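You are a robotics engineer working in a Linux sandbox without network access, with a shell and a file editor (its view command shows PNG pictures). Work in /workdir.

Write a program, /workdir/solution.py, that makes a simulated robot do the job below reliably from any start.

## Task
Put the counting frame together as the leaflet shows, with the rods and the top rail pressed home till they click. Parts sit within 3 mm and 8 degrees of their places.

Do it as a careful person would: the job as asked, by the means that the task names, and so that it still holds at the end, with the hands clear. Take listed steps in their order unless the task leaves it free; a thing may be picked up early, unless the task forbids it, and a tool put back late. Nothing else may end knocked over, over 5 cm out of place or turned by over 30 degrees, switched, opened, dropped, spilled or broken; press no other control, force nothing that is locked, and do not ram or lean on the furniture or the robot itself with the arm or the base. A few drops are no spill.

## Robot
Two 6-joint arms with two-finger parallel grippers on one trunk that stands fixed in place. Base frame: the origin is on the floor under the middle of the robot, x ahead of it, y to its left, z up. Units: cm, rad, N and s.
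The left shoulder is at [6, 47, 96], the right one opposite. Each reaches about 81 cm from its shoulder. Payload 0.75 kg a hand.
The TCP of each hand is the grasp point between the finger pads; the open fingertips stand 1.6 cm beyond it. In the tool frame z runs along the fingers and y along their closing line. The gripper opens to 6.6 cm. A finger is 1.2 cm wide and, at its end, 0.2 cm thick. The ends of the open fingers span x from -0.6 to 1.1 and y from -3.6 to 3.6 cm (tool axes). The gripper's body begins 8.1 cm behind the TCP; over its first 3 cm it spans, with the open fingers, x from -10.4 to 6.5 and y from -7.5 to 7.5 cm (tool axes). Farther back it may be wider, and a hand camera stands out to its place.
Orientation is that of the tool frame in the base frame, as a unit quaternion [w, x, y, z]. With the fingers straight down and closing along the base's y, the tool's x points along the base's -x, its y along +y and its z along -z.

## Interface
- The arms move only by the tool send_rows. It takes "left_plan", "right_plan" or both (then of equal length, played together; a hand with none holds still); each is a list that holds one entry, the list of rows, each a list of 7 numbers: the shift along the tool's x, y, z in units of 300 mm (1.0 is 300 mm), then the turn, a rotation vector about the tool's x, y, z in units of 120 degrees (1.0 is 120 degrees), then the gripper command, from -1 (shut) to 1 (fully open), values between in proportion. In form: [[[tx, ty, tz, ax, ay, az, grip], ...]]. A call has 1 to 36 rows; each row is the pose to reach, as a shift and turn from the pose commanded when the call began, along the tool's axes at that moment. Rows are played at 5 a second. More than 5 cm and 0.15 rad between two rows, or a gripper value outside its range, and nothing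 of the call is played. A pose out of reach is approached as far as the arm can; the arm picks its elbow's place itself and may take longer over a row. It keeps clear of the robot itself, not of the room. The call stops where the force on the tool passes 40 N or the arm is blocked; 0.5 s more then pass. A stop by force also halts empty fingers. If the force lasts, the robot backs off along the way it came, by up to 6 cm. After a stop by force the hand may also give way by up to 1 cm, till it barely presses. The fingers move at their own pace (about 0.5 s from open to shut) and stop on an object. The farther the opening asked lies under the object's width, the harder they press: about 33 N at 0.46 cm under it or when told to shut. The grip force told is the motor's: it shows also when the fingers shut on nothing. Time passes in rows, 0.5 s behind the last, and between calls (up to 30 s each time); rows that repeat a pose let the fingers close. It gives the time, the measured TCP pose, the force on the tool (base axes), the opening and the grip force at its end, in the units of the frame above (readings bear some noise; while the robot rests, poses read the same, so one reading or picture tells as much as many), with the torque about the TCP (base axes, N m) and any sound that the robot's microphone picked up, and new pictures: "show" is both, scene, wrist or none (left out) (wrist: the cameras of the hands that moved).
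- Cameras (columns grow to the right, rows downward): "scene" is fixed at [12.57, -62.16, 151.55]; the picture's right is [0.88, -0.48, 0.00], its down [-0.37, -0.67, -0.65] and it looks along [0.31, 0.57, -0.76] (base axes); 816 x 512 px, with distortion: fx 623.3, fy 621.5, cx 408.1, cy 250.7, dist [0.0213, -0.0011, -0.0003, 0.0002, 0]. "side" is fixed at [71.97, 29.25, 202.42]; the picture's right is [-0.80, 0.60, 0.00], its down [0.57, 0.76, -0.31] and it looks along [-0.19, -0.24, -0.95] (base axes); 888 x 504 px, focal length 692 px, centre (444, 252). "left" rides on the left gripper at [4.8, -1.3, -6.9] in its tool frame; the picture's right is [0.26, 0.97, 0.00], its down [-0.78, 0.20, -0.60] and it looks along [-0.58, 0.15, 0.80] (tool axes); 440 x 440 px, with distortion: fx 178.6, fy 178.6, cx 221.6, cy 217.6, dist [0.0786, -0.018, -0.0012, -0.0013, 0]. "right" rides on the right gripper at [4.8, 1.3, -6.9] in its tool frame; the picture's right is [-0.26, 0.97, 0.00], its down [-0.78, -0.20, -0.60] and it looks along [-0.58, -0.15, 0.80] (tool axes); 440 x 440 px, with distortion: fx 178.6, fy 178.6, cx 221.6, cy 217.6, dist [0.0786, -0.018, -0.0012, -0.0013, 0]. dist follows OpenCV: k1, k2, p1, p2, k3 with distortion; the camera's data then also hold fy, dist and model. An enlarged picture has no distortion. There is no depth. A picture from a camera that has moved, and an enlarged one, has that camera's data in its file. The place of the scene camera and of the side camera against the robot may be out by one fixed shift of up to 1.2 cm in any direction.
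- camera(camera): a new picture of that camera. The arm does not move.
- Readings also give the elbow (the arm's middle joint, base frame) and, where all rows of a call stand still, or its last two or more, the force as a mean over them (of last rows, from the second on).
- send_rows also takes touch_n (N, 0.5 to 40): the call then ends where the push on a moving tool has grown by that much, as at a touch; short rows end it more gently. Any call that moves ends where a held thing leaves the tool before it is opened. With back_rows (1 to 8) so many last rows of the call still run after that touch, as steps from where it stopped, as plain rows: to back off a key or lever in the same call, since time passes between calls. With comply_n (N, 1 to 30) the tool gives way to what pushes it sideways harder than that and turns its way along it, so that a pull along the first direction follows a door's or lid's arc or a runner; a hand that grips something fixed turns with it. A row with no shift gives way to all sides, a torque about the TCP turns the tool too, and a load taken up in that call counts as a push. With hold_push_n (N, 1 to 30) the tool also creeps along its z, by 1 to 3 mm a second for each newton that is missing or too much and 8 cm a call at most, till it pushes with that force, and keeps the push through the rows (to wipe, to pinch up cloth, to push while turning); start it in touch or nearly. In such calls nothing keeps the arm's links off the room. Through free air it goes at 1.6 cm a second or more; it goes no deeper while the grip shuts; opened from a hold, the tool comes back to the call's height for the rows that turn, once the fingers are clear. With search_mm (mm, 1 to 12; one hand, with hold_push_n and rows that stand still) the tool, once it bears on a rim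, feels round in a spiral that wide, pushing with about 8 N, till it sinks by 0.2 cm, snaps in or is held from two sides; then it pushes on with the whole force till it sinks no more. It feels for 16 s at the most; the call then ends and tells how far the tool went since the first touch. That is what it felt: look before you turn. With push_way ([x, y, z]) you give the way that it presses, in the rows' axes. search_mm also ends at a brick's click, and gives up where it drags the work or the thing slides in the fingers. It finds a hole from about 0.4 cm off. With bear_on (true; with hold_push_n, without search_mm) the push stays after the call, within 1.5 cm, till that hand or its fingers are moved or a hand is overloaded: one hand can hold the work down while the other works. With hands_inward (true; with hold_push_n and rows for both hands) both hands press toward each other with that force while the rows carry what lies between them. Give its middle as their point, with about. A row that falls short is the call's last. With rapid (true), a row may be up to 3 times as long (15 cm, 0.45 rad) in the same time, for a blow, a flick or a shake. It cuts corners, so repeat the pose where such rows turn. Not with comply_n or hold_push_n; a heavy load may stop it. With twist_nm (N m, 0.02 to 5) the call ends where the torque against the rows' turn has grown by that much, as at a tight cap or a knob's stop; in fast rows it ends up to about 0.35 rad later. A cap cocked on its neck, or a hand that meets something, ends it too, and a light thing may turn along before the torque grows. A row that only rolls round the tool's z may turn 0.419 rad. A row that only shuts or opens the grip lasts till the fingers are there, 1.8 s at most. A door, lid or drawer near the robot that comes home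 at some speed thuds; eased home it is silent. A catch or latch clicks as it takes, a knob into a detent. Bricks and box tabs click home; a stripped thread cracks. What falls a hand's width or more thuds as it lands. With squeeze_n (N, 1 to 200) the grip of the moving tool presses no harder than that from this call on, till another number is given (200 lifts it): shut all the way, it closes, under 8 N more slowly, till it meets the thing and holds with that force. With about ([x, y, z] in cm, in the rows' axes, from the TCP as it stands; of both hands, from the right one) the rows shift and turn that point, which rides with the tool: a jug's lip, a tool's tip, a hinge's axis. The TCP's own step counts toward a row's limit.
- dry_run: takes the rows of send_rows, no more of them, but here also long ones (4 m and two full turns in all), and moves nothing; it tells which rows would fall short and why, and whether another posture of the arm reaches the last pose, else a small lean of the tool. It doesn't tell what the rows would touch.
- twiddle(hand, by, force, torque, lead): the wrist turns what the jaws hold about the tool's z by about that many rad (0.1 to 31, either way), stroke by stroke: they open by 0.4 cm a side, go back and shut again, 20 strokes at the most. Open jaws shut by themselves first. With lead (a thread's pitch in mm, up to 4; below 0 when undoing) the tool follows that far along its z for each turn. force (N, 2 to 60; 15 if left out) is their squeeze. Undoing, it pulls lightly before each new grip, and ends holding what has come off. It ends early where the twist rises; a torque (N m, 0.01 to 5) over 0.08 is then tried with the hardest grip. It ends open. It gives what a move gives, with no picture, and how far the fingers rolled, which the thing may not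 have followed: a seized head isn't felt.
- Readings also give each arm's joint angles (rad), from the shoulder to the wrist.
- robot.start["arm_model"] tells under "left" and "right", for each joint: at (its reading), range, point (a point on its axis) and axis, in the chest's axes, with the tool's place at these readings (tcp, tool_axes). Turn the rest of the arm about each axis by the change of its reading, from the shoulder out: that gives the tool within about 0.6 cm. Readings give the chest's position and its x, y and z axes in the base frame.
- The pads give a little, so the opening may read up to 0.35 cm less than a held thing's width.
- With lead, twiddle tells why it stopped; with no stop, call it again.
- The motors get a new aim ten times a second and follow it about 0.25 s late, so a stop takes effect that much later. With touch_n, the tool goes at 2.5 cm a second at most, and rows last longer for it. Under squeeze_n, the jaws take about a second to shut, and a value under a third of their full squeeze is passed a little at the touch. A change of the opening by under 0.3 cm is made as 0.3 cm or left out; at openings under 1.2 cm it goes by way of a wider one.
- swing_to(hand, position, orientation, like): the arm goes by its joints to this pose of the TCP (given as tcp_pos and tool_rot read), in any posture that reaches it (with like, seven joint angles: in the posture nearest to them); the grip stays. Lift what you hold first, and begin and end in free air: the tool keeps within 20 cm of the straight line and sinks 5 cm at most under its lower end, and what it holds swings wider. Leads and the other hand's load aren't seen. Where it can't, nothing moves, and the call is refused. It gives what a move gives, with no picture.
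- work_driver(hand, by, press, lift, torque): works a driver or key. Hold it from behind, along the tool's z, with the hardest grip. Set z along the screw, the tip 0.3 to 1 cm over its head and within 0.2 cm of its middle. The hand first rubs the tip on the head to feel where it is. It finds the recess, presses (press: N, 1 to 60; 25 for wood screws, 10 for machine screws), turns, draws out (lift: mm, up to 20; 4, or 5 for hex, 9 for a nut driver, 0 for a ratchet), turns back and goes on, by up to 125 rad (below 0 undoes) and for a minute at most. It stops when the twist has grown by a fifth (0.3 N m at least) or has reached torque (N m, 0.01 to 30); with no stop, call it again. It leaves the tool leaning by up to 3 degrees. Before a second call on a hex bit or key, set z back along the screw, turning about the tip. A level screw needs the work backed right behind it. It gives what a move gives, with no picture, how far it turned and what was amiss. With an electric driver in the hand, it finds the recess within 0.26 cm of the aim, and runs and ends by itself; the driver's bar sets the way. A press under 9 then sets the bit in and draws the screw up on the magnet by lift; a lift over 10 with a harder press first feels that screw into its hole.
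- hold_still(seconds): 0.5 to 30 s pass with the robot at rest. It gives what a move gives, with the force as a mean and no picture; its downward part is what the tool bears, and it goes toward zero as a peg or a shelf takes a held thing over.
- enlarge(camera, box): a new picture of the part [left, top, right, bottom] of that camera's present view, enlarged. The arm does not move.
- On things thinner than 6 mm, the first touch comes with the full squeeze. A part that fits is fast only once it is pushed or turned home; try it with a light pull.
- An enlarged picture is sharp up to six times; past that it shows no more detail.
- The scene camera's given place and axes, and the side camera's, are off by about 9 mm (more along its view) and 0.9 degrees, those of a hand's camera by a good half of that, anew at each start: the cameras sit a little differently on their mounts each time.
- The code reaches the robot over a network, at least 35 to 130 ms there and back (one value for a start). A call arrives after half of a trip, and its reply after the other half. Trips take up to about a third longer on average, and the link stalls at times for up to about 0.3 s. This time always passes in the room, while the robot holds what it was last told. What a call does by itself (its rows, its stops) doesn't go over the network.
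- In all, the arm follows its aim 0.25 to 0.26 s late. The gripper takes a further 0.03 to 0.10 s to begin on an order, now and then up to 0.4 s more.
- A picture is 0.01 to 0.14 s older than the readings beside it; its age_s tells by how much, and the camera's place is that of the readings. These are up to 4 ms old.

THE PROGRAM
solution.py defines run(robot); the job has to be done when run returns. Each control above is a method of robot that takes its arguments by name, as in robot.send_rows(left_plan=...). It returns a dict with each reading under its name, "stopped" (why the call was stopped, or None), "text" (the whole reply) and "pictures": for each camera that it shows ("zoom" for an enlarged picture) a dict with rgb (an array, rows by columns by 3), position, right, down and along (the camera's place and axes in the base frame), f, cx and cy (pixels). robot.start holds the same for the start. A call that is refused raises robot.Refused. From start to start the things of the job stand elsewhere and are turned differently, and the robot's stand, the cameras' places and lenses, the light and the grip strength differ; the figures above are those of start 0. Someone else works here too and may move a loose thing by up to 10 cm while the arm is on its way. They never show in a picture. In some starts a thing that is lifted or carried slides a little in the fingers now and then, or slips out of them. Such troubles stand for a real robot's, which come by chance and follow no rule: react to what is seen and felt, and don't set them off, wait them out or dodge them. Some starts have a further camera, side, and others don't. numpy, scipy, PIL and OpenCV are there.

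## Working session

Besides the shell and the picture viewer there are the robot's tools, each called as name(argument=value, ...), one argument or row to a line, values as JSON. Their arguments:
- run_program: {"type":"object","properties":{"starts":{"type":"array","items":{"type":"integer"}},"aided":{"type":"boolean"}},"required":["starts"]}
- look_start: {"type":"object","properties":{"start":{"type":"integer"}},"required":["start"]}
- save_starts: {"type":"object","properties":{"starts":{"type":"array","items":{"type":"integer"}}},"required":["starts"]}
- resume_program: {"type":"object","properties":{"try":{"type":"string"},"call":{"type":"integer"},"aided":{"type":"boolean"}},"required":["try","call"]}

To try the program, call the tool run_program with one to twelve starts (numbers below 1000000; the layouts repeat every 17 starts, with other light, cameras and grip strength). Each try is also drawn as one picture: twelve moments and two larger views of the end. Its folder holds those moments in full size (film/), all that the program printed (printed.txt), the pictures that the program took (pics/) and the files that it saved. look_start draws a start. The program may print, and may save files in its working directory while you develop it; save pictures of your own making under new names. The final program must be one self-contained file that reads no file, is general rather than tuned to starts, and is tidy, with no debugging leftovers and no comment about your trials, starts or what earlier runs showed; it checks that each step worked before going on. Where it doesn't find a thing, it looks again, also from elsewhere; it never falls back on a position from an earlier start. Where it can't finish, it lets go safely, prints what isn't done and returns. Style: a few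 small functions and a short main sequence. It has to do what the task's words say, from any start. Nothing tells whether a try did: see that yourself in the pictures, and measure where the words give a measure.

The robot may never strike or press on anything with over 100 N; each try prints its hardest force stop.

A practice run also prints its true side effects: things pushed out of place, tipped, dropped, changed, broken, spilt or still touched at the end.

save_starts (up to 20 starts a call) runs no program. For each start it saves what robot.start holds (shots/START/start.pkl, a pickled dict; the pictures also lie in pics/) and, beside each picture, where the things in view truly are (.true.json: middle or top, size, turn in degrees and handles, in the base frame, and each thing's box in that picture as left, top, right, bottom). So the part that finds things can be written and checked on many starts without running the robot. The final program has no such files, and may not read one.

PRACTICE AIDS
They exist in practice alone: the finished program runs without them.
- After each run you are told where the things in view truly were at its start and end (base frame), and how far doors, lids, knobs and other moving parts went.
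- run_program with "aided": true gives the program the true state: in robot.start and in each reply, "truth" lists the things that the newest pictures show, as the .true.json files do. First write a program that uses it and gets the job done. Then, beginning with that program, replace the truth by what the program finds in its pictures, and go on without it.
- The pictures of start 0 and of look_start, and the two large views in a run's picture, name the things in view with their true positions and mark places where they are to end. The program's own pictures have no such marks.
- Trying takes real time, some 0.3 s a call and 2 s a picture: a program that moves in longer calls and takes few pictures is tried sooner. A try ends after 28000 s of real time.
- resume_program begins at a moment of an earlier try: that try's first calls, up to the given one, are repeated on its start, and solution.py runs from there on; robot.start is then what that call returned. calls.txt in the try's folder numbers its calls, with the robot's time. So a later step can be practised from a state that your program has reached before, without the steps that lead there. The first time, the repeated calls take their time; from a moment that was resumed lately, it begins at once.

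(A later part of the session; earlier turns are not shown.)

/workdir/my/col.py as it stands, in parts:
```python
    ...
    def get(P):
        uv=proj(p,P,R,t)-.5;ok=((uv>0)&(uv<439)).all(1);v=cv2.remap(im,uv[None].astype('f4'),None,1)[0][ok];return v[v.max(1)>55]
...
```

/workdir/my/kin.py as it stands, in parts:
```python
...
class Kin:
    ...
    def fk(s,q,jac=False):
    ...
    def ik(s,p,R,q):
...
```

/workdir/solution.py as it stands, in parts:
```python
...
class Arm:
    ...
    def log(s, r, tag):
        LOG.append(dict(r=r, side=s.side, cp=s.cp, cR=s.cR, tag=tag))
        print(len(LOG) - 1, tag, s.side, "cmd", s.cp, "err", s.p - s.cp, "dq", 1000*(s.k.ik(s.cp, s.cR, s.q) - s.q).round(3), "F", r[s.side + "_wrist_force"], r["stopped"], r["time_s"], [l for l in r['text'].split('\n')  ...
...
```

```bash
cd /workdir; ls; ls my runs; cat my/core.py; cat my/exp_head.py
```

```text
my
pics
runs
shots
solution.py
start0
my:
ba.py
ba1.txt
ba6.txt
ba_004_start0.pkl
ba_005_start1.pkl
ba_005_start6.pkl
col.py
core.py
dims0.py
exp_head.py
f1.txt
f6.txt
fitk.py
gripv.py
kin.py
m.png
ortho.py
pnp0.py
scenes0.png
scenes12.png
scenes6.png
sides.png
t1.py
t2.py

runs:
002_start0
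003_start0
004_start0
005_start1
005_start6
006_start0
import cv2
import numpy as np
from scipy.optimize import least_squares
from scipy.spatial import ConvexHull
from scipy.spatial.transform import Rotation

UP = np.array([0.0, 0.0, 1.0])


def pose(place=(0, 0, 0), turn=(0, 0, 0)):
    """4x4 pose from a place and a rotation vector or matrix."""
    out = np.eye(4)
    out[:3, :3] = Rotation.from_rotvec(turn).as_matrix() if np.ndim(turn) == 1 else turn
    out[:3, 3] = place
    return out


def inverse(frame):
    return pose(-frame[:3, 3] @ frame[:3, :3], frame[:3, :3].T)


def apply(frame, points):
    return np.asarray(points, float) @ frame[:3, :3].T + frame[:3, 3]


def twist(frame):
    """Shift and rotation vector of a pose."""
    return np.r_[frame[:3, 3], Rotation.from_matrix(frame[:3, :3]).as_rotvec()]


def unit(v):
    return v / (np.linalg.norm(v, axis=-1, keepdims=True) + 1e-12)


class Solid:
    """A convex body: its face planes, and points along its edges with the two faces that meet there."""

    def __init__(self, corners, spacing=0.4):
        self.corners = np.array(corners, float)
        hull = ConvexHull(self.corners)
        self.planes = np.unique(hull.equations.round(5), axis=0)
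        self.middle = (self.corners.min(0) + self.corners.max(0)) / 2
        self.radius = np.linalg.norm(self.corners - self.middle, axis=1).max()
        rows = []
        for i, neighbours in enumerate(hull.neighbors):
            for k, j in enumerate(neighbours):
                one, other = hull.equations[[i, j], :3]
                if j > i and one @ other < 0.9999:
                    a, b = self.corners[np.delete(hull.simplices[i], k)]
                    n = max(1, round(np.linalg.norm(b - a) / spacing))
                    rows += [[a + (b - a) * (s + 0.5) / n, unit(b - a), one, other] for s in range(n)]
        self.edges = np.array(rows)

    def distance(self, points):
        return (points @ self.planes[:, :3].T + self.planes[:, 3]).max(-1)

    def hides(self, eye, points, margin):
        """Which of the points the body, grown by the margin, hides from the eye."""
        height = self.planes[:, :3] @ eye + self.planes[:, 3] - margin
        rate = (points - eye) @ self.planes[:, :3].T
        cut = -height / np.where(abs(rate) < 1e-9, 1e-9, rate)
        enter = np.where(rate <= -1e-9, cut, 0).max(1)
        leave = np.where(rate > -1e-9, cut, 1).min(1)
        return np.maximum(enter, 0) < np.minimum(leave, 1)


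def box(x, y, z, spacing=0.4):
    return Solid([[a, b, c] for a in x for b in y for c in z], spacing)


def lathe(profile, x=0.0, sides=24):
    """A body of revolution about an upright axis, from (radius, height) pairs."""
    angles = np.arange(sides) * 2 * np.pi / sides
    return Solid([[x + r * np.cos(a), r * np.sin(a), z] for r, z in profile for a in angles])


def rim(x, z, radius, facing=1):
    """Edge points round a hole in a level face."""
    angles = np.arange(14) * 2 * np.pi / 14
    out = np.c_[np.cos(angles), np.sin(angles), 0 * angles]
    return np.stack([[x, 0, z] + radius * out, np.cross(UP, out), -out, facing * UP + 0 * out], 1)


class Thing:
    def __init__(self, name, colour, solids, holes=(), frame=None):
        self.name, self.colour, self.solids = name, colour, list(solids)
        self.holes = np.concatenate(holes) if len(holes) else np.zeros((0, 4, 3))
        self.pose = np.eye(4) if frame is None else frame

    def outline(self, eye):
        """Edge points that face the eye, in the thing's axes: place, tangent, way out, and whether it is a border."""
        edges = np.concatenate([s.edges for s in self.solids])
        front = np.einsum("nij,nj->ni", edges[:, 2:], eye - edges[:, 0]) > 0
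        border = front[:, 0] != front[:, 1]
        crease = front.all(1) & ((edges[:, 2] * edges[:, 3]).sum(1) < 0.5)
        edges, border = edges[border | crease], border[border | crease]
        holes = self.holes[(self.holes[:, 3] * unit(eye - self.holes[:, 0])).sum(1) > 0.25]
        return (np.r_[edges[:, 0], holes[:, 0]], np.r_[edges[:, 1], holes[:, 1]],
                np.r_[unit(edges[:, 2] + edges[:, 3]), holes[:, 2]], np.r_[border, np.ones(len(holes), bool)])

    def hides(self, eye, points, margin):
        back = inverse(self.pose)
        eye, points = apply(back, eye), apply(back, points)
        hidden = np.zeros(len(points), bool)
        for solid in self.solids:
            near = np.linalg.norm(np.cross(unit(points - eye), solid.middle - eye), axis=1) < solid.radius + 0.5
            if near.any():
                hidden[near] |= solid.hides(eye, points[near], margin)
        return hidden


class View:
    """A picture with the pose of its camera."""

    def __init__(self, picture, frame, fingers=None):
        self.rgb = cv2.GaussianBlur(picture["rgb"].astype(np.float32), (0, 0), 0.7)
        self.focal = np.array([picture["f"], picture.get("fy", picture["f"])])
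        self.centre = np.array([picture["cx"], picture["cy"]]) - 0.5
        self.dist = np.array(picture.get("dist", np.zeros(5)))
        self.pose, self.fingers = frame, fingers

    def pixels(self, points):
        local = apply(inverse(self.pose), points)
        flat = np.clip(local[..., :2] / np.maximum(local[..., 2:], 1e-3), -1.5, 1.5)
        x, y = flat[..., 0], flat[..., 1]
        r2 = x * x + y * y
        k1, k2, p1, p2, k3 = self.dist
        grow = 1 + r2 * (k1 + r2 * (k2 + r2 * k3))
        bent = np.stack([x * grow + 2 * p1 * x * y + p2 * (r2 + 2 * x * x),
                         y * grow + 2 * p2 * x * y + p1 * (r2 + 2 * y * y)], -1)
        return bent * self.focal + self.centre

    def inside(self, pixels, margin=2):
        return ((pixels > margin) & (pixels < np.array(self.rgb.shape[1::-1]) - 1 - margin)).all(-1)

    def sample(self, pixels, image=None):
        return cv2.remap(self.rgb if image is None else image, pixels.astype(np.float32), None, cv2.INTER_LINEAR,
                         borderMode=cv2.BORDER_REPLICATE)
import pickle, time, os
import numpy as np
from scipy.spatial.transform import Rotation as Rot
np.set_printoptions(precision=3, suppress=True, linewidth=200)
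DOWN = np.diag([-1.0, 1.0, -1.0])
def rot(v): return Rot.from_rotvec(v).as_matrix()
def rvec(R): return Rot.from_matrix(R).as_rotvec()
def facing(yaw, pitch=0, roll=0):
    return rot([0, 0, np.radians(yaw)]) @ rot([0, -np.radians(pitch), 0]) @ DOWN @ rot([0,0,np.radians(roll)])
LOG = []
J=[0,1,3,4,5,6]
class Kin:
    def __init__(s,start,side):
        m=start['arm_model'][side]; C=np.array(start['chest axes']).T; c=np.array(start['chest position'])
        s.at=np.array(m['at'])[J]; s.pt=np.array(m['point'])[J]@C.T+c; s.ax=np.array(m['axis'])[J]@C.T
        s.ax/=np.linalg.norm(s.ax,axis=1)[:,None]
        s.tcp=C@np.array(m['tcp'])+c; s.R=Rot.from_matrix(C@np.array(m['tool_axes']).T).as_matrix(); s.rng=np.array(m['range'])[J]
    def fk(s,q,jac=False):
        R=np.eye(3); t=np.zeros(3); A=[];P=[]
        for a,p,d in zip(s.ax,s.pt,q-s.at):
            A.append(R@a);P.append(R@p+t)
            r=rot(a*d); t=R@(p-r@p)+t; R=R@r
        p=R@s.tcp+t
        if jac:
            A=np.array(A);P=np.array(P)
            return p,R@s.R,np.r_[np.cross(A,p-P).T,A.T],P
        return p,R@s.R
    def ik(s,p,R,q):
        q=q.copy()
        for _ in range(50):
            a,B,Jm,_=s.fk(q,True)
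            e=np.r_[p-a,rvec(R@B.T)]
            d=np.linalg.solve(Jm,e); q+=d*min(1,0.3/np.abs(d).max())
            if np.abs(d).max()<1e-7: break
        return q
class Arm:
    def __init__(s, robot, side):
        s.robot, s.side, s.grip = robot, side, 1.0
        s.k = Kin(robot.start, side)
        s.take(robot.start); s.cp, s.cR = s.p.copy(), s.R.copy()
    def take(s, r):
        s.r = r
        s.p = np.array(r[s.side + "_tcp_pos"]); q = r[s.side + "_tool_rot"]
        s.R = Rot.from_quat([*q[1:], q[0]]).as_matrix()
        s.q = np.array(r[s.side + "_joint angles"])[J]
    def ok(s, p, R, lim=58.5):
        return np.linalg.norm(np.array(p) - 20 * R[:, 2] - s.k.pt[1]) < lim
    def swing(s, p, R):
        q = Rot.from_matrix(R).as_quat()
        r = s.robot.swing_to(hand=s.side, position=[float(v) for v in p], orientation=[float(v) for v in (q[3], *q[:3])])
        s.cp, s.cR = np.array(p, float), R
        s.take(r); s.log(r, "swing"); return r
    def log(s, r, tag):
        LOG.append(dict(r=r, side=s.side, cp=s.cp, cR=s.cR, tag=tag))
        print(len(LOG) - 1, tag, s.side, "cmd", s.cp, "err", s.p - s.cp, "dq", 1000*(s.k.ik(s.cp, s.cR, s.q) - s.q).round(3), "F", r[s.side + "_wrist_force"], r["stopped"], r["time_s"], [l for l in r['text'].split('\n') if not l.startswith(('left','right_','right joints','chest','time'))])
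    def go(s, p, R, grip=None, step=3.0, hold=1, tag="", **kw):
        if grip is not None: s.grip = grip
        d = s.cR.T @ (np.array(p) - s.cp); w = rvec(s.cR.T @ R)
        n = int(max(1, np.ceil(np.linalg.norm(d) / step), np.ceil(np.linalg.norm(w) / 0.13)))
        rows = [[*(d * k / n / 30), *(w * k / n / np.radians(120)), s.grip] for k in range(1, n + 1)]
        rows += [rows[-1]] * hold
        r = s.robot.send_rows(**{s.side + "_plan": [[[float(v) for v in row] for row in rows]]}, **kw)
        s.cp, s.cR = np.array(p, float), R
        s.take(r); s.log(r, tag)
        return r
    def goq(s, q, **kw):
        return s.go(*s.k.fk(q), **kw)
```

View /workdir/start0/pics/000_scene.png

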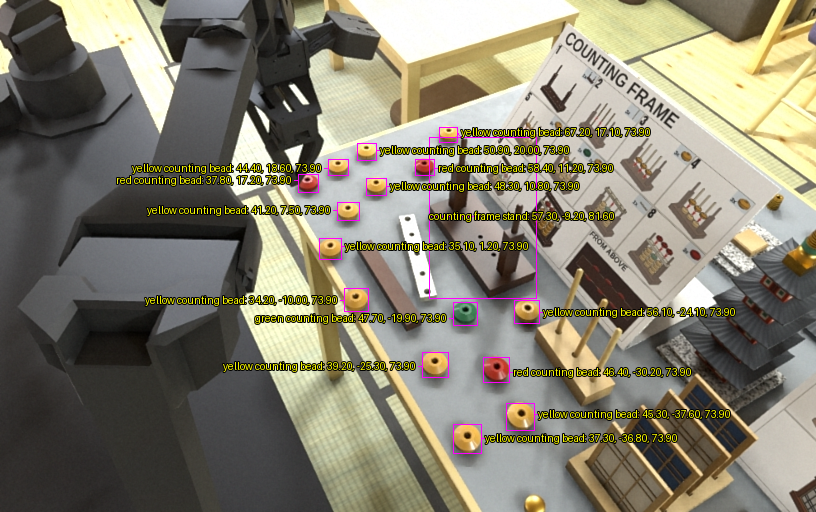

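```bash
cd /workdir; cat my/ortho.py my/col.py my/fitk.py; cat solution.py | tail -60; python -c "
import pickle
L=pickle.load(open('runs/006_start0/log.pkl','rb'))
for i,e in enumerate(L['log']): print(i,e['tag'],e['side'],list(e['r'].get('pictures',{}).keys()), e['cp'])
print(L['start'].keys())
"; cat shots/0/pics/000_scene.true.json | head -50
```

```text
from kin import *
import json,cv2
from scipy.optimize import least_squares
def proj(p,P,R,t):
    X=(P-t)@R; x=X[...,:2]/X[...,2:]; r2=(x**2).sum(-1,keepdims=True); k=p.get('dist',np.zeros(5))
    return x*(1+k[0]*r2+k[1]*r2**2)*[p['f'],p.get('fy',p['f'])]+[p['cx'],p['cy']]
def pose(s,c):
    d=pickle.load(open(f'../shots/{s}/start.pkl','rb'));p=d['pictures'][c]
    T=json.load(open(f'../shots/{s}/pics/000_{c}.true.json'))['things']
    B=[t for t in T if 'box' in t and 'bead' in t['name']]
    P=np.array([t['centre'] for t in B]); uv=np.array([[(t['box'][0]+t['box'][2])/2,(t['box'][1]+t['box'][3])/2] for t in B])
    R0=np.c_[p['right'],p['down'],p['along']]; t0=p['position']
    r=least_squares(lambda x:np.r_[(proj(p,P,rot(x[3:])@R0,t0+x[:3])-uv).ravel(),x[:3]*.5],np.zeros(6),loss='soft_l1')
    st=[t for t in T if 'stand' in t['name']][0]
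    return p,rot(r.x[3:])@R0,t0+r.x[:3],st
if __name__=='__main__':
  out=[];S=5
  for s in range(17):
    p,R,t,st=pose(s,'side' if s not in(14,) else 'scene')
    y,x=np.meshgrid(st['centre'][1]+40-np.arange(100*S)/S,st['centre'][0]+35-np.arange(65*S)/S)
    uv=proj(p,np.dstack([x,y,x*0+73]),R,t).astype('f4')-.5
    im=cv2.remap(p['rgb'],uv[...,0],uv[...,1],cv2.INTER_CUBIC)
    im[::10*S]=im[::10*S]//2;im[:,::10*S]=im[:,::10*S]//2
    cv2.putText(im,str(s),(5,20),0,.7,(255,0,0),2);out.append(im)
  out+=[out[0]*0]*3
  cv2.imwrite('m.png',np.vstack([np.hstack(out[i:i+4]) for i in range(0,20,4)])[...,::-1])
from kin import *
from ortho import *
import collections
St=collections.defaultdict(list)
for s in range(17):
  for c in ['left','right']:
    try: p,R,t,st=pose(s,c)
    except Exception as e: continue
    T=json.load(open(f'../shots/{s}/pics/000_{c}.true.json'))['things']
    im=p['rgb'].astype('f4')
    def get(P):
        uv=proj(p,P,R,t)-.5;ok=((uv>0)&(uv<439)).all(1);v=cv2.remap(im,uv[None].astype('f4'),None,1)[0][ok];return v[v.max(1)>55]
    a=np.arange(12)/12*6.283;ring=np.c_[np.cos(a),np.sin(a),0*a]
    B=[b for b in T if 'bead' in b['name'] and 'box' in b]
    tab=np.median(np.concatenate([get(b['centre']+ring*3.2-[0,0,.9]) for b in B]),0)
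    row=[tab.round()]
    for n in ['yellow','red','green']:
        v=[get(b['centre']+ring*1.3+[0,0,.65]) for b in B if n in b['name']]
        if v and len(np.concatenate(v)): row.append((np.median(np.concatenate(v),0)/tab).round(2))
    print(s,c,*row)
from kin import *
import sys
from scipy.optimize import least_squares
run=sys.argv[1]
D=pickle.load(open(f'../runs/{run}/log.pkl','rb'));B=pickle.load(open(f'ba_{run}.pkl','rb'))
for side in ['right','left']:
    k=Kin(D['start'],side)
    S=[]
    for n,i in enumerate(B['idx']):
        l=D['log'][i]
        if l['side']!=side or B['n'][n]<60: continue
        p=l['r']['pictures'][side];Rc=Rot.from_matrix(np.c_[p['right'],p['down'],p['along']]).as_matrix()
        S.append(dict(q=np.array(l['r'][side+'_joint angles'])[J],tp=np.array(l['r'][side+'_tcp_pos']),tR=qR(l['r'][side+'_tool_rot']),cR=Rc,cp=p['position'],R=B['R'][n],C=B['C'][n],i=i))
    if not S: continue
    X=Rot.from_matrix([s['tR'].T@s['cR'] for s in S]).mean().as_matrix(); x=np.mean([s['tR'].T@(s['cp']-s['tp']) for s in S],0)
    print('mount',x,np.std([s['tR'].T@(s['cp']-s['tp']) for s in S],0),X)
    for s in S:
        s['q2']=k.ik(s['tp'],s['cR']@X.T,s['q'])
        p,R,Jm,P=k.fk(s['q2'],True)
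        # gravity levers
        m=[(P[1]+P[2])/2,(P[2]+P[4])/2,P[4]+0.45*(p-P[4])];w=[.8,.8,.9]
        s['g']=np.array([sum(wi*np.cross(mi-P[j],[0,0,-1])@Jm[3:,j] for mi,wi,o in zip(m,w,[1,2,5]) if o>=j)/100*9.81 for j in range(6)])
    print('q diff',np.std([s['q2']-s['q'] for s in S],0)*1000)
    def res(v,mode):
        out=[]
        for s in S:
            q=s['q2']+v[:6]*mode[0]+v[19:25]*s['g']*mode[1]
            p,R=k.fk(q);C=p+R@(x+v[6:9]);Rc=R@rot(v[9:12])@X
            W=rot(v[12:15]);o=np.array([45,-10,85])
            out+=[(W@(s['C']-o)*(1+v[18])+o+v[15:18]-C),rvec(W@s['R']@Rc.T)*57.3]
        return np.array(out).reshape(-1,6)
    for mode in [(0,0),(1,0),(1,1)]:
        r=least_squares(lambda v:np.r_[res(v,mode).ravel(),v*np.r_[[1]*6,[.03]*3,[1]*3,[1]*3,[.03]*3,.1,[1]*6]],np.zeros(25),loss='soft_l1',f_scale=.1)
        v=r.x;print(side,mode,'rms',res(v,mode).std(0),'\n dq',np.degrees(v[:6]),'mount',v[6:9],np.degrees(v[9:12]),'world',np.degrees(v[12:15]),v[15:19],'sag deg/Nm',np.degrees(v[19:]))
    if len(sys.argv)>2:
        for s,e in zip(S,res(v,mode)): print(s['i'],s['q'].round(2),e.round(2),s['g'].round(2)[1:5])
        return q
class Arm:
    def __init__(s, robot, side):
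        s.robot, s.side, s.grip = robot, side, 1.0
        s.k = Kin(robot.start, side)
        s.take(robot.start); s.cp, s.cR = s.p.copy(), s.R.copy()
    def take(s, r):
        s.r = r
        s.p = np.array(r[s.side + "_tcp_pos"]); q = r[s.side + "_tool_rot"]
        s.R = Rot.from_quat([*q[1:], q[0]]).as_matrix()
        s.q = np.array(r[s.side + "_joint angles"])[J]
    def ok(s, p, R, lim=58.5):
        return np.linalg.norm(np.array(p) - 20 * R[:, 2] - s.k.pt[1]) < lim
    def swing(s, p, R):
        q = Rot.from_matrix(R).as_quat()
        r = s.robot.swing_to(hand=s.side, position=[float(v) for v in p], orientation=[float(v) for v in (q[3], *q[:3])])
        s.cp, s.cR = np.array(p, float), R
        s.take(r); s.log(r, "swing"); return r
    def log(s, r, tag):
        LOG.append(dict(r=r, side=s.side, cp=s.cp, cR=s.cR, tag=tag))
        print(len(LOG) - 1, tag, s.side, "cmd", s.cp, "err", s.p - s.cp, "dq", 1000*(s.k.ik(s.cp, s.cR, s.q) - s.q).round(3), "F", r[s.side + "_wrist_force"], r["stopped"], r["time_s"], [l for l in r['text'].split('\n') if not l.startswith(('left','right_','right joints','chest','time'))])
    def go(s, p, R, grip=None, step=3.0, hold=1, tag="", **kw):
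        if grip is not None: s.grip = grip
        d = s.cR.T @ (np.array(p) - s.cp); w = rvec(s.cR.T @ R)
        n = int(max(1, np.ceil(np.linalg.norm(d) / step), np.ceil(np.linalg.norm(w) / 0.13)))
        rows = [[*(d * k / n / 30), *(w * k / n / np.radians(120)), s.grip] for k in range(1, n + 1)]
        rows += [rows[-1]] * hold
        r = s.robot.send_rows(**{s.side + "_plan": [[[float(v) for v in row] for row in rows]]}, **kw)
        s.cp, s.cR = np.array(p, float), R
        s.take(r); s.log(r, tag)
        return r
    def goq(s, q, **kw):
        return s.go(*s.k.fk(q), **kw)
def run(robot):
    R, L = Arm(robot, "right"), Arm(robot, "left")
    L.swing([25, 40, 107], facing(0))
    c = robot.start["pictures"]["side"]; Rc = np.c_[c["right"], c["down"], c["along"]]
    def zoom(cam, box, tag):
        LOG.append(dict(r=robot.enlarge(camera=cam, box=[int(b) for b in box]), tag=tag, last=R.r))
    p = np.array([50, -8, 114.])
    R.swing([36, -14, 106], facing(40, 30))
    los = p - c["position"]; los /= np.linalg.norm(los)
    z = np.array([0.7, 0.7, 0]); z -= los * (z @ los); z /= np.linalg.norm(z)
    M = np.c_[los, np.cross(z, los), z]
    for roll, grip in [(0, 1), (90, 1), (160, 1), (160, -1), (0, -1)]:
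        Rm = M @ rot([0, 0, np.radians(roll)])
        R.go(p, Rm, grip=grip, hold=3)
        X = (p - 7 * z - c["position"]) @ Rc; uv = X[:2] / X[2] * c["f"] + [c["cx"], c["cy"]]
        zoom("side", [uv[0] - 110, uv[1] - 90, uv[0] + 110, uv[1] + 90], "grip")
    for g in [-1, -0.75, -0.2, 0.1, 1]:
        R.go([44, -20, 98], facing(20, 10), grip=g, hold=4, show="wrist", tag="fingers")
        zoom("right", [130, 130, 310, 310], "fingerzoom")
    for p, yaw, pitch in [([52, -14, 94], 35, 35), ([57, -9.2, 93.5], 35, 40), ([50, -12, 88], 10, 40), ([48, -8, 82], 60, 20), ([42, -10, 80], 80, 20), ([42, -24, 79], 20, 20),
                          ([52, -32, 93], 10, 20), ([50, -32, 86], 0, 40), ([57, -13, 95], 80, 35)]:
        R.go([*R.cp[:2], 96], R.cR)
        R.go([*p[:2], 96], facing(yaw, pitch))
        R.go(p, facing(yaw, pitch), show="wrist", tag="close")
        for box in [[0, 0, 220, 220], [220, 0, 440, 220], [110, 0, 330, 220], [110, 130, 330, 350]]:
            zoom("right", box, "closezoom")
    pickle.dump(dict(start=robot.start, log=LOG), open("log.pkl", "wb"))
0 swing left [] [ 25.  40. 107.]
1 swing right [] [ 36. -14. 106.]
2  right [] [ 50.  -8. 114.]
{"time_s": 0.0, "things": [{"name": "counting frame stand", "centre": [57.3, -9.2, 81.6], "size": [20.0, 8.4, 17.3], "yaw": -93.0, "tilt": 0, "foot_top_z": [73.0, 90.3], "box": [429, 137, 536, 298]}, {"name": "yellow counting bead", "centre": [44.4, 18.6, 73.9], "size": [3.6, 3.6, 1.9], "yaw": -119.0, "tilt": 0, "foot_top_z": [73.0, 74.9], "box": [328, 159, 348, 175]}, {"name": "yellow counting bead", "centre": [45.3, -37.6, 73.9], "size": [3.6, 3.6, 1.9], "yaw": 52.0, "tilt": 0, "foot_top_z": [73.0, 74.9], "box": [506, 403, 534, 430]}, {"name": "yellow counting bead", "centre": [67.2, 17.1, 73.9], "size":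 [3.6, 3.6, 1.9], "yaw": -35.0, "tilt": 0, "foot_top_z": [73.0, 74.9], "box": [439, 127, 457, 142]}, {"name": "yellow counting bead", "centre": [48.3, 10.8, 73.9], "size": [3.6, 3.6, 1.9], "yaw": 10.0, "tilt": 0, "foot_top_z": [73.0, 74.9], "box": [366, 178, 386, 195]}, {"name": "red counting bead", "centre": [37.8, 17.2, 73.9], "size": [3.6, 3.6, 1.9], "yaw": -117.0, "tilt": 0, "foot_top_z": [73.0, 74.9], "box": [298, 174, 318, 192]}, {"name": "yellow counting bead", "centre": [37.3, -36.8, 73.9], "size": [3.6, 3.6, 1.9], "yaw": 148.0, "tilt": 0, "foot_top_z": [73.0, 74.9], "box": [453, 424, 481, 453]}, {"name": "yellow counting bead", "centre": [50.9, 20.0, 73.9], "size": [3.6, 3.6, 1.9], "yaw": 98.0, "tilt": 0, "foot_top_z": [73.0, 74.9], "box": [357, 143, 376, 160]}, {"name": "yellow counting bead", "centre": [35.1, 1.2, 73.9], "size": [3.6, 3.6, 1.9], "yaw": -91.0, "tilt": 0, "foot_top_z": [73.0, 74.9], "box": [319, 238, 341, 259]}, {"name": "green counting bead", "centre": [47.7, -19.9, 73.9], "size": [3.6, 3.6, 1.9], "yaw": -71.0, "tilt": 0, "foot_top_z": [73.0, 74.9], "box": [453, 302, 477, 325]}, {"name": "red counting bead", "centre": [46.4, -30.2, 73.9], "size": [3.6, 3.6, 1.9], "yaw": 177.0, "tilt": 0, "foot_top_z": [73.0, 74.9], "box": [483, 357, 509, 382]}, {"name": "yellow counting bead", "centre": [34.2, -10.0, 73.9], "size": [3.6, 3.6, 1.9], "yaw": 30.0, "tilt": 0, "foot_top_z": [73.0, 74.9], "box": [344, 288, 368, 311]}, {"name": "yellow counting bead", "centre": [41.2, 7.5, 73.9], "size": [3.6, 3.6, 1.9], "yaw": 64.0, "tilt": 0, "foot_top_z": [73.0, 74.9], "box": [337, 202, 359, 220]}, {"name": "yellow counting bead", "centre": [56.1, -24.1, 73.9], "size": [3.6, 3.6, 1.9], "yaw": 21.0, "tilt": 0, "foot_top_z": [73.0, 74.9], "box": [514, 300, 539, 323]},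 {"name": "yellow counting bead", "centre": [39.2, -25.3, 73.9], "size": [3.6, 3.6, 1.9], "yaw": 156.0, "tilt": 0, "foot_top_z": [73.0, 74.9], "box": [422, 352, 448, 377]}, {"name": "red counting bead", "centre": [58.4, 11.2, 73.9], "size": [3.6, 3.6, 1.9], "yaw": 111.0, "tilt": 0, "foot_top_z": [73.0, 74.9], "box": [415, 159, 434, 175]}]}Traceback (most recent call last):
  File "<string>", line 4, in <module>
    for i,e in enumerate(L['log']): print(i,e['tag'],e['side'],list(e['r'].get('pictures',{}).keys()), e['cp'])
                                                     ~^^^^^^^^
KeyError: 'side'
```

```bash
cd /workdir; cat my/ba.py; ls runs/006_start0 runs/006_start0/pics shots/0 shots/0/pics
```

```text
from kin import *
import cv2, sys
from scipy.optimize import least_squares
from scipy.sparse import lil_matrix
run=sys.argv[1]
D=pickle.load(open(f'../runs/{run}/log.pkl','rb'))
V=[(i,l) for i,l in enumerate(D['log']) if 'side' in l and l['side'] in l['r'].get('pictures',{})]
sift=cv2.SIFT_create(3000,contrastThreshold=0.02)
F=[]
for i,l in V:
    p=l['r']['pictures'][l['side']]
    g=cv2.resize(cv2.cvtColor(p['rgb'],cv2.COLOR_RGB2GRAY),None,fx=2,fy=2,interpolation=cv2.INTER_CUBIC)
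    m=cv2.erode((cv2.GaussianBlur(g,(0,0),3)>55).astype(np.uint8),np.ones((9,9)))
    kp,de=sift.detectAndCompute(g,m)
    uv=(np.array([k.pt for k in kp])-0.25+0.5)/2   # pixel-edge coords
    K=np.array([[p['f'],0,p['cx']],[0,p['fy'],p['cy']],[0,0,1]])
    xy=cv2.undistortPointsIter(uv[:,None],K,p['dist'],None,None,(3,30,1e-9))[:,0]
    F.append(dict(xy=xy,de=de,R=np.c_[p['right'],p['down'],p['along']],t=p['position']))
N=len(F); bf=cv2.BFMatcher()
par={}
def find(a):
    while par.setdefault(a,a)!=a: a=par[a]
    return a
for a in range(N):
    d=[np.linalg.norm(rvec(F[a]['R'].T@F[b]['R']))*20+np.linalg.norm(F[a]['t']-F[b]['t']) for b in range(N)]
    o=np.argsort(d)
    for b in list(o[1:6])+list(o[8:32:4]):
        m=[x for x,y in bf.knnMatch(F[a]['de'],F[b]['de'],k=2) if x.distance<0.7*y.distance]
        if len(m)<20: continue
        A=F[a]['xy'][[x.queryIdx for x in m]];B=F[b]['xy'][[x.trainIdx for x in m]]
        E,inl=cv2.findEssentialMat(A,B,np.eye(3),cv2.RANSAC,0.999,0.6/178)
        if inl is None: continue
        for x,k in zip(m,inl[:,0]):
            if k: par[find((a,x.queryIdx))]=find((b,x.trainIdx))
T={}
for k in list(par): T.setdefault(find(k),[]).append(k)
T=[t for t in T.values() if len(t)>=4 and len({a for a,_ in t})==len(t)]
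def tri(t):
    A=np.zeros((3,3));b=np.zeros(3)
    for a,i in t:
        d=F[a]['R']@np.r_[F[a]['xy'][i],1];d/=np.linalg.norm(d);M=np.eye(3)-np.outer(d,d);A+=M;b+=M@F[a]['t']
    return np.linalg.solve(A+1e-9*np.eye(3),b),np.linalg.eigvalsh(A)[0]/len(t)
X=[tri(t) for t in T]
keep=[k for k,(x,e) in enumerate(X) if e>0.003 and 20<x[0]<110 and abs(x[1])<80 and 60<x[2]<125]
T=[T[k] for k in keep];X=np.array([X[k][0] for k in keep])
print(N,len(T),sum(map(len,T)))
ci=np.array([a for t in T for a,_ in t]);pi=np.array([k for k,t in enumerate(T) for _ in t]);ob=np.array([F[a]['xy'][i] for t in T for a,i in t])
R=np.array([f['R'] for f in F]);C=np.array([f['t'] for f in F]);R0=R.copy();C0=C.copy()
import scipy.sparse as sp, scipy.sparse.linalg as spl
for it in range(40):
    d=X[pi]-C[ci];Y=np.einsum('nji,nj->ni',R[ci],d);z=Y[:,2:]
    r=(Y[:,:2]/z-ob)*178.6
    Jp=np.zeros((len(r),2,3));Jp[:,0,0]=Jp[:,1,1]=1/z[:,0];Jp[:,:,2]=-Y[:,:2]/z**2;Jp=178.6*Jp@R[ci].transpose(0,2,1)
    Jr=np.cross(Jp,d[:,None,:])
    s=max(0.3,8*0.7**it);w=1/np.sqrt(1+(r**2).sum(1)/s**2)
    vals=np.concatenate([-Jp,Jr,Jp],2)*w[:,None,None]
    cols=np.concatenate([ci[:,None]*6+np.arange(6),6*N+pi[:,None]*3+np.arange(3)],1)
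    Jm=sp.csr_matrix((vals.ravel(),(np.repeat(np.arange(2*len(r)),9),np.repeat(cols,2,0).ravel())),shape=(2*len(r),6*N+3*len(X)))
    pw=np.r_[np.tile([.1]*3+[1]*3,N),np.full(3*len(X),1e-3)]
    pr=np.r_[np.c_[C-C0,Rot.from_matrix(R@R0.transpose(0,2,1)).as_rotvec()].ravel(),np.zeros(3*len(X))]
    dx=-spl.spsolve((Jm.T@Jm+sp.diags(pw)).tocsc(),Jm.T@(r*w[:,None]).ravel()+pw*pr)
    dc=dx[:6*N].reshape(-1,6);C+=dc[:,:3];R=Rot.from_rotvec(dc[:,3:]).as_matrix()@R;X+=dx[6*N:].reshape(-1,3)
print('median resid',np.median(np.abs(r)),np.bincount(ci).min())
pickle.dump(dict(idx=[i for i,_ in V],R=R,C=C,X=X,n=np.bincount(ci,minlength=N)),open(f'ba_{run}.pkl','wb'))
for k in range(N): print(V[k][0],V[k][1]['tag'],np.bincount(ci,minlength=N)[k],(C[k]-C0[k]).round(2),np.degrees(rvec(R[k]@R0[k].T)).round(2))
runs/006_start0:
calls.txt
film
film.png
log.pkl
pics
printed.txt
solution.py

runs/006_start0/pics:
000_left.json
000_left.png
000_right.json
000_right.png
000_scene.json
000_scene.png
000_side.json
000_side.png
005_zoom.json
005_zoom.png
007_zoom.json
007_zoom.png
010_zoom.json
010_zoom.png
012_zoom.json
012_zoom.png
015_zoom.json
015_zoom.png
016_right.json
016_right.png
017_zoom.json
017_zoom.png
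018_right.json
018_right.png
020_zoom.json
020_zoom.png
021_right.json
021_right.png
022_zoom.json
022_zoom.png
023_right.json
023_right.png
024_zoom.json
024_zoom.png
025_right.json
025_right.png
027_zoom.json
027_zoom.png
030_right.json
030_right.png
031_zoom.json
031_zoom.png
032_zoom.json
032_zoom.png
033_zoom.json
033_zoom.png
034_zoom.json
034_zoom.png
038_right.json
038_right.png
039_zoom.json
039_zoom.png
040_zoom.json
040_zoom.png
041_zoom.json
041_zoom.png
042_zoom.json
042_zoom.png
045_right.json
045_right.png
047_zoom.json
047_zoom.png
048_zoom.json
048_zoom.png
049_zoom.json
049_zoom.png
050_zoom.json
050_zoom.png
053_right.json
053_right.png
055_zoom.json
055_zoom.png
056_zoom.json
056_zoom.png
057_zoom.json
057_zoom.png
058_zoom.json
058_zoom.png
061_right.json
061_right.png
063_zoom.json
063_zoom.png
064_zoom.json
064_zoom.png
065_zoom.json
065_zoom.png
066_zoom.json
066_zoom.png
069_right.json
069_right.png
071_zoom.json
071_zoom.png
072_zoom.json
072_zoom.png
073_zoom.json
073_zoom.png
074_zoom.json
074_zoom.png
077_right.json
077_right.png
078_zoom.json
078_zoom.png
079_zoom.json
079_zoom.png
080_zoom.json
080_zoom.png
082_zoom.json
082_zoom.png
085_right.json
085_right.png
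086_zoom.json
086_zoom.png
087_zoom.json
087_zoom.png
088_zoom.json
088_zoom.png
089_zoom.json
089_zoom.png
093_right.json
093_right.png
094_zoom.json
094_zoom.png
095_zoom.json
095_zoom.png
096_zoom.json
096_zoom.png
097_zoom.json
097_zoom.png

shots/0:
pics
start.pkl

shots/0/pics:
000_left.json
000_left.png
000_left.true.json
000_right.json
000_right.png
000_right.true.json
000_scene.json
000_scene.png
000_scene.true.json
000_side.json
000_side.png
000_side.true.json
```

```bash
cd /workdir; cat > my/mont.py <<'E'
import sys,cv2,numpy as np
def mont(ims,cols,out,size=None):
    ims=[cv2.imread(i) if isinstance(i,str) else i for i in ims]
    if size: ims=[cv2.resize(i,(size,int(size*i.shape[0]/i.shape[1])),interpolation=cv2.INTER_AREA if size<i.shape[1] else cv2.INTER_CUBIC) for i in ims]
    h=max(i.shape[0] for i in ims);w=max(i.shape[1] for i in ims)
    ims=[cv2.copyMakeBorder(i,0,h-i.shape[0],0,w-i.shape[1],0) for i in ims]
    ims+=[ims[0]*0]*(-len(ims)%cols)
    cv2.imwrite(out,np.vstack([np.hstack(ims[i:i+cols]) for i in range(0,len(ims),cols)]))
if __name__=='__main__': mont(sys.argv[2:],int(sys.argv[1]),'/workdir/my/m.png')
E
python my/mont.py 3 runs/006_start0/pics/0{30,38,45,53,61,69,77,85,93}_right.png
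```

```text
(no output)
```

View /workdir/my/m.png

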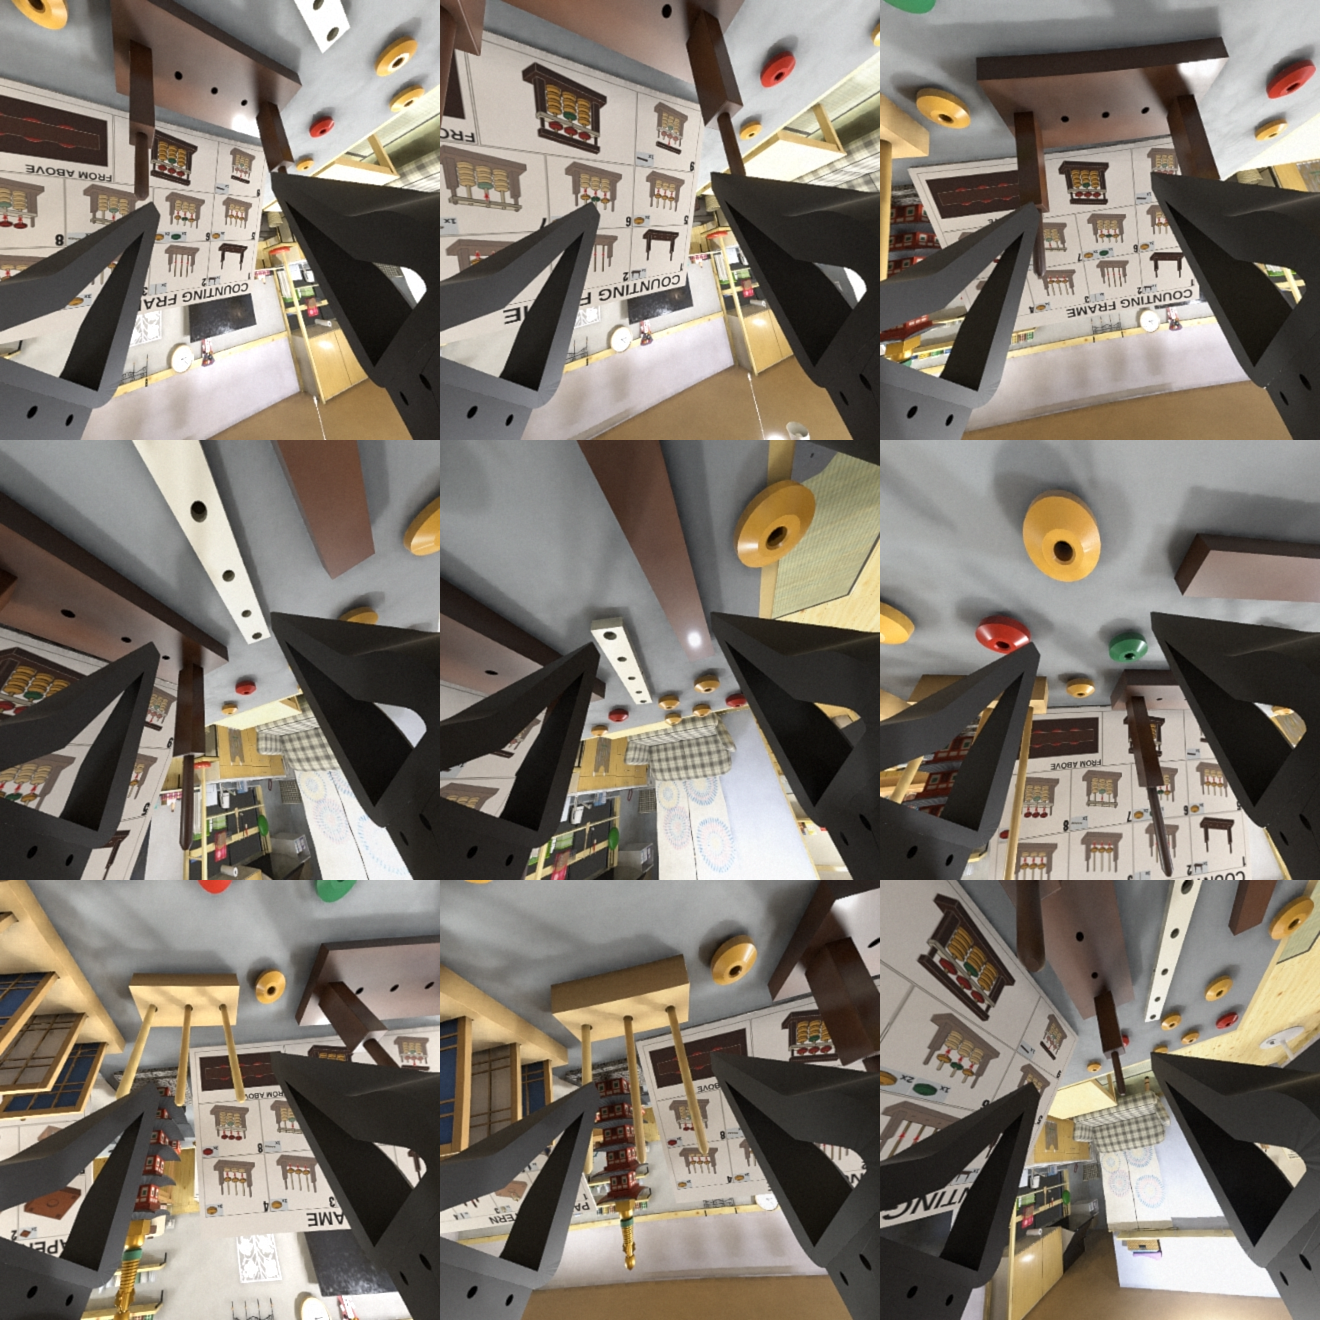

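```bash
cd /workdir/my; cat kin.py | head -8; cat > lag.py <<'E'
from kin import *
import matplotlib; matplotlib.use('Agg'); import matplotlib.pyplot as plt
fig,ax=plt.subplots(2,3,figsize=(14,8));ax=ax.ravel()
for run,mk in [('004_start0','o'),('005_start1','x'),('005_start6','+'),('006_start0','s')]:
    D=pickle.load(open(f'../runs/{run}/log.pkl','rb'))
    for side in ['right','left']:
        k=Kin(D['start'],side);prev=None
        for l in D['log']:
            if l.get('side')!=side: continue
            r=l['r'];q=np.array(r[side+'_joint angles'])[J]
            qc=k.ik(l['cp'],l['cR'],q)
            p,R,Jm,P=k.fk(q,True)
            m=[(P[1]+P[2])/2,(P[2]+P[4])/2,P[4]+0.45*(p-P[4])];w=[.8,.8,.9]
            g=np.array([sum(wi*np.cross(mi-P[j],[0,0,-1])@Jm[3:,j] for mi,wi,o in zip(m,w,[1,2,5]) if o>=j)/100*9.81 for j in range(6)])
            if prev is not None and not r['stopped'] and 'reach' not in r['text']:
                for j in range(6):
                    d=q[j]-prev[j]
                    if abs(d)>0.015 and abs(qc[j]-q[j])<.08: ax[j].plot(g[j] if j not in(0,5) else d,qc[j]-q[j],mk,color='r' if d>0 else 'b',mfc='none')
            prev=q
plt.tight_layout();plt.savefig('m.png',dpi=70)
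E
python lag.py
```

```text
import numpy as np, pickle
from scipy.spatial.transform import Rotation as Rot
np.set_printoptions(precision=3,suppress=True,linewidth=200)
def rot(v): return Rot.from_rotvec(v).as_matrix()
def rvec(R): return Rot.from_matrix(R).as_rotvec()
def qR(q): return Rot.from_quat([*q[1:],q[0]]).as_matrix()
J=[0,1,3,4,5,6]
class Kin:Traceback (most recent call last):
  File "/workdir/my/lag.py", line 2, in <module>
    import matplotlib; matplotlib.use('Agg'); import matplotlib.pyplot as plt
    ^^^^^^^^^^^^^^^^^
ModuleNotFoundError: No module named 'matplotlib'
```

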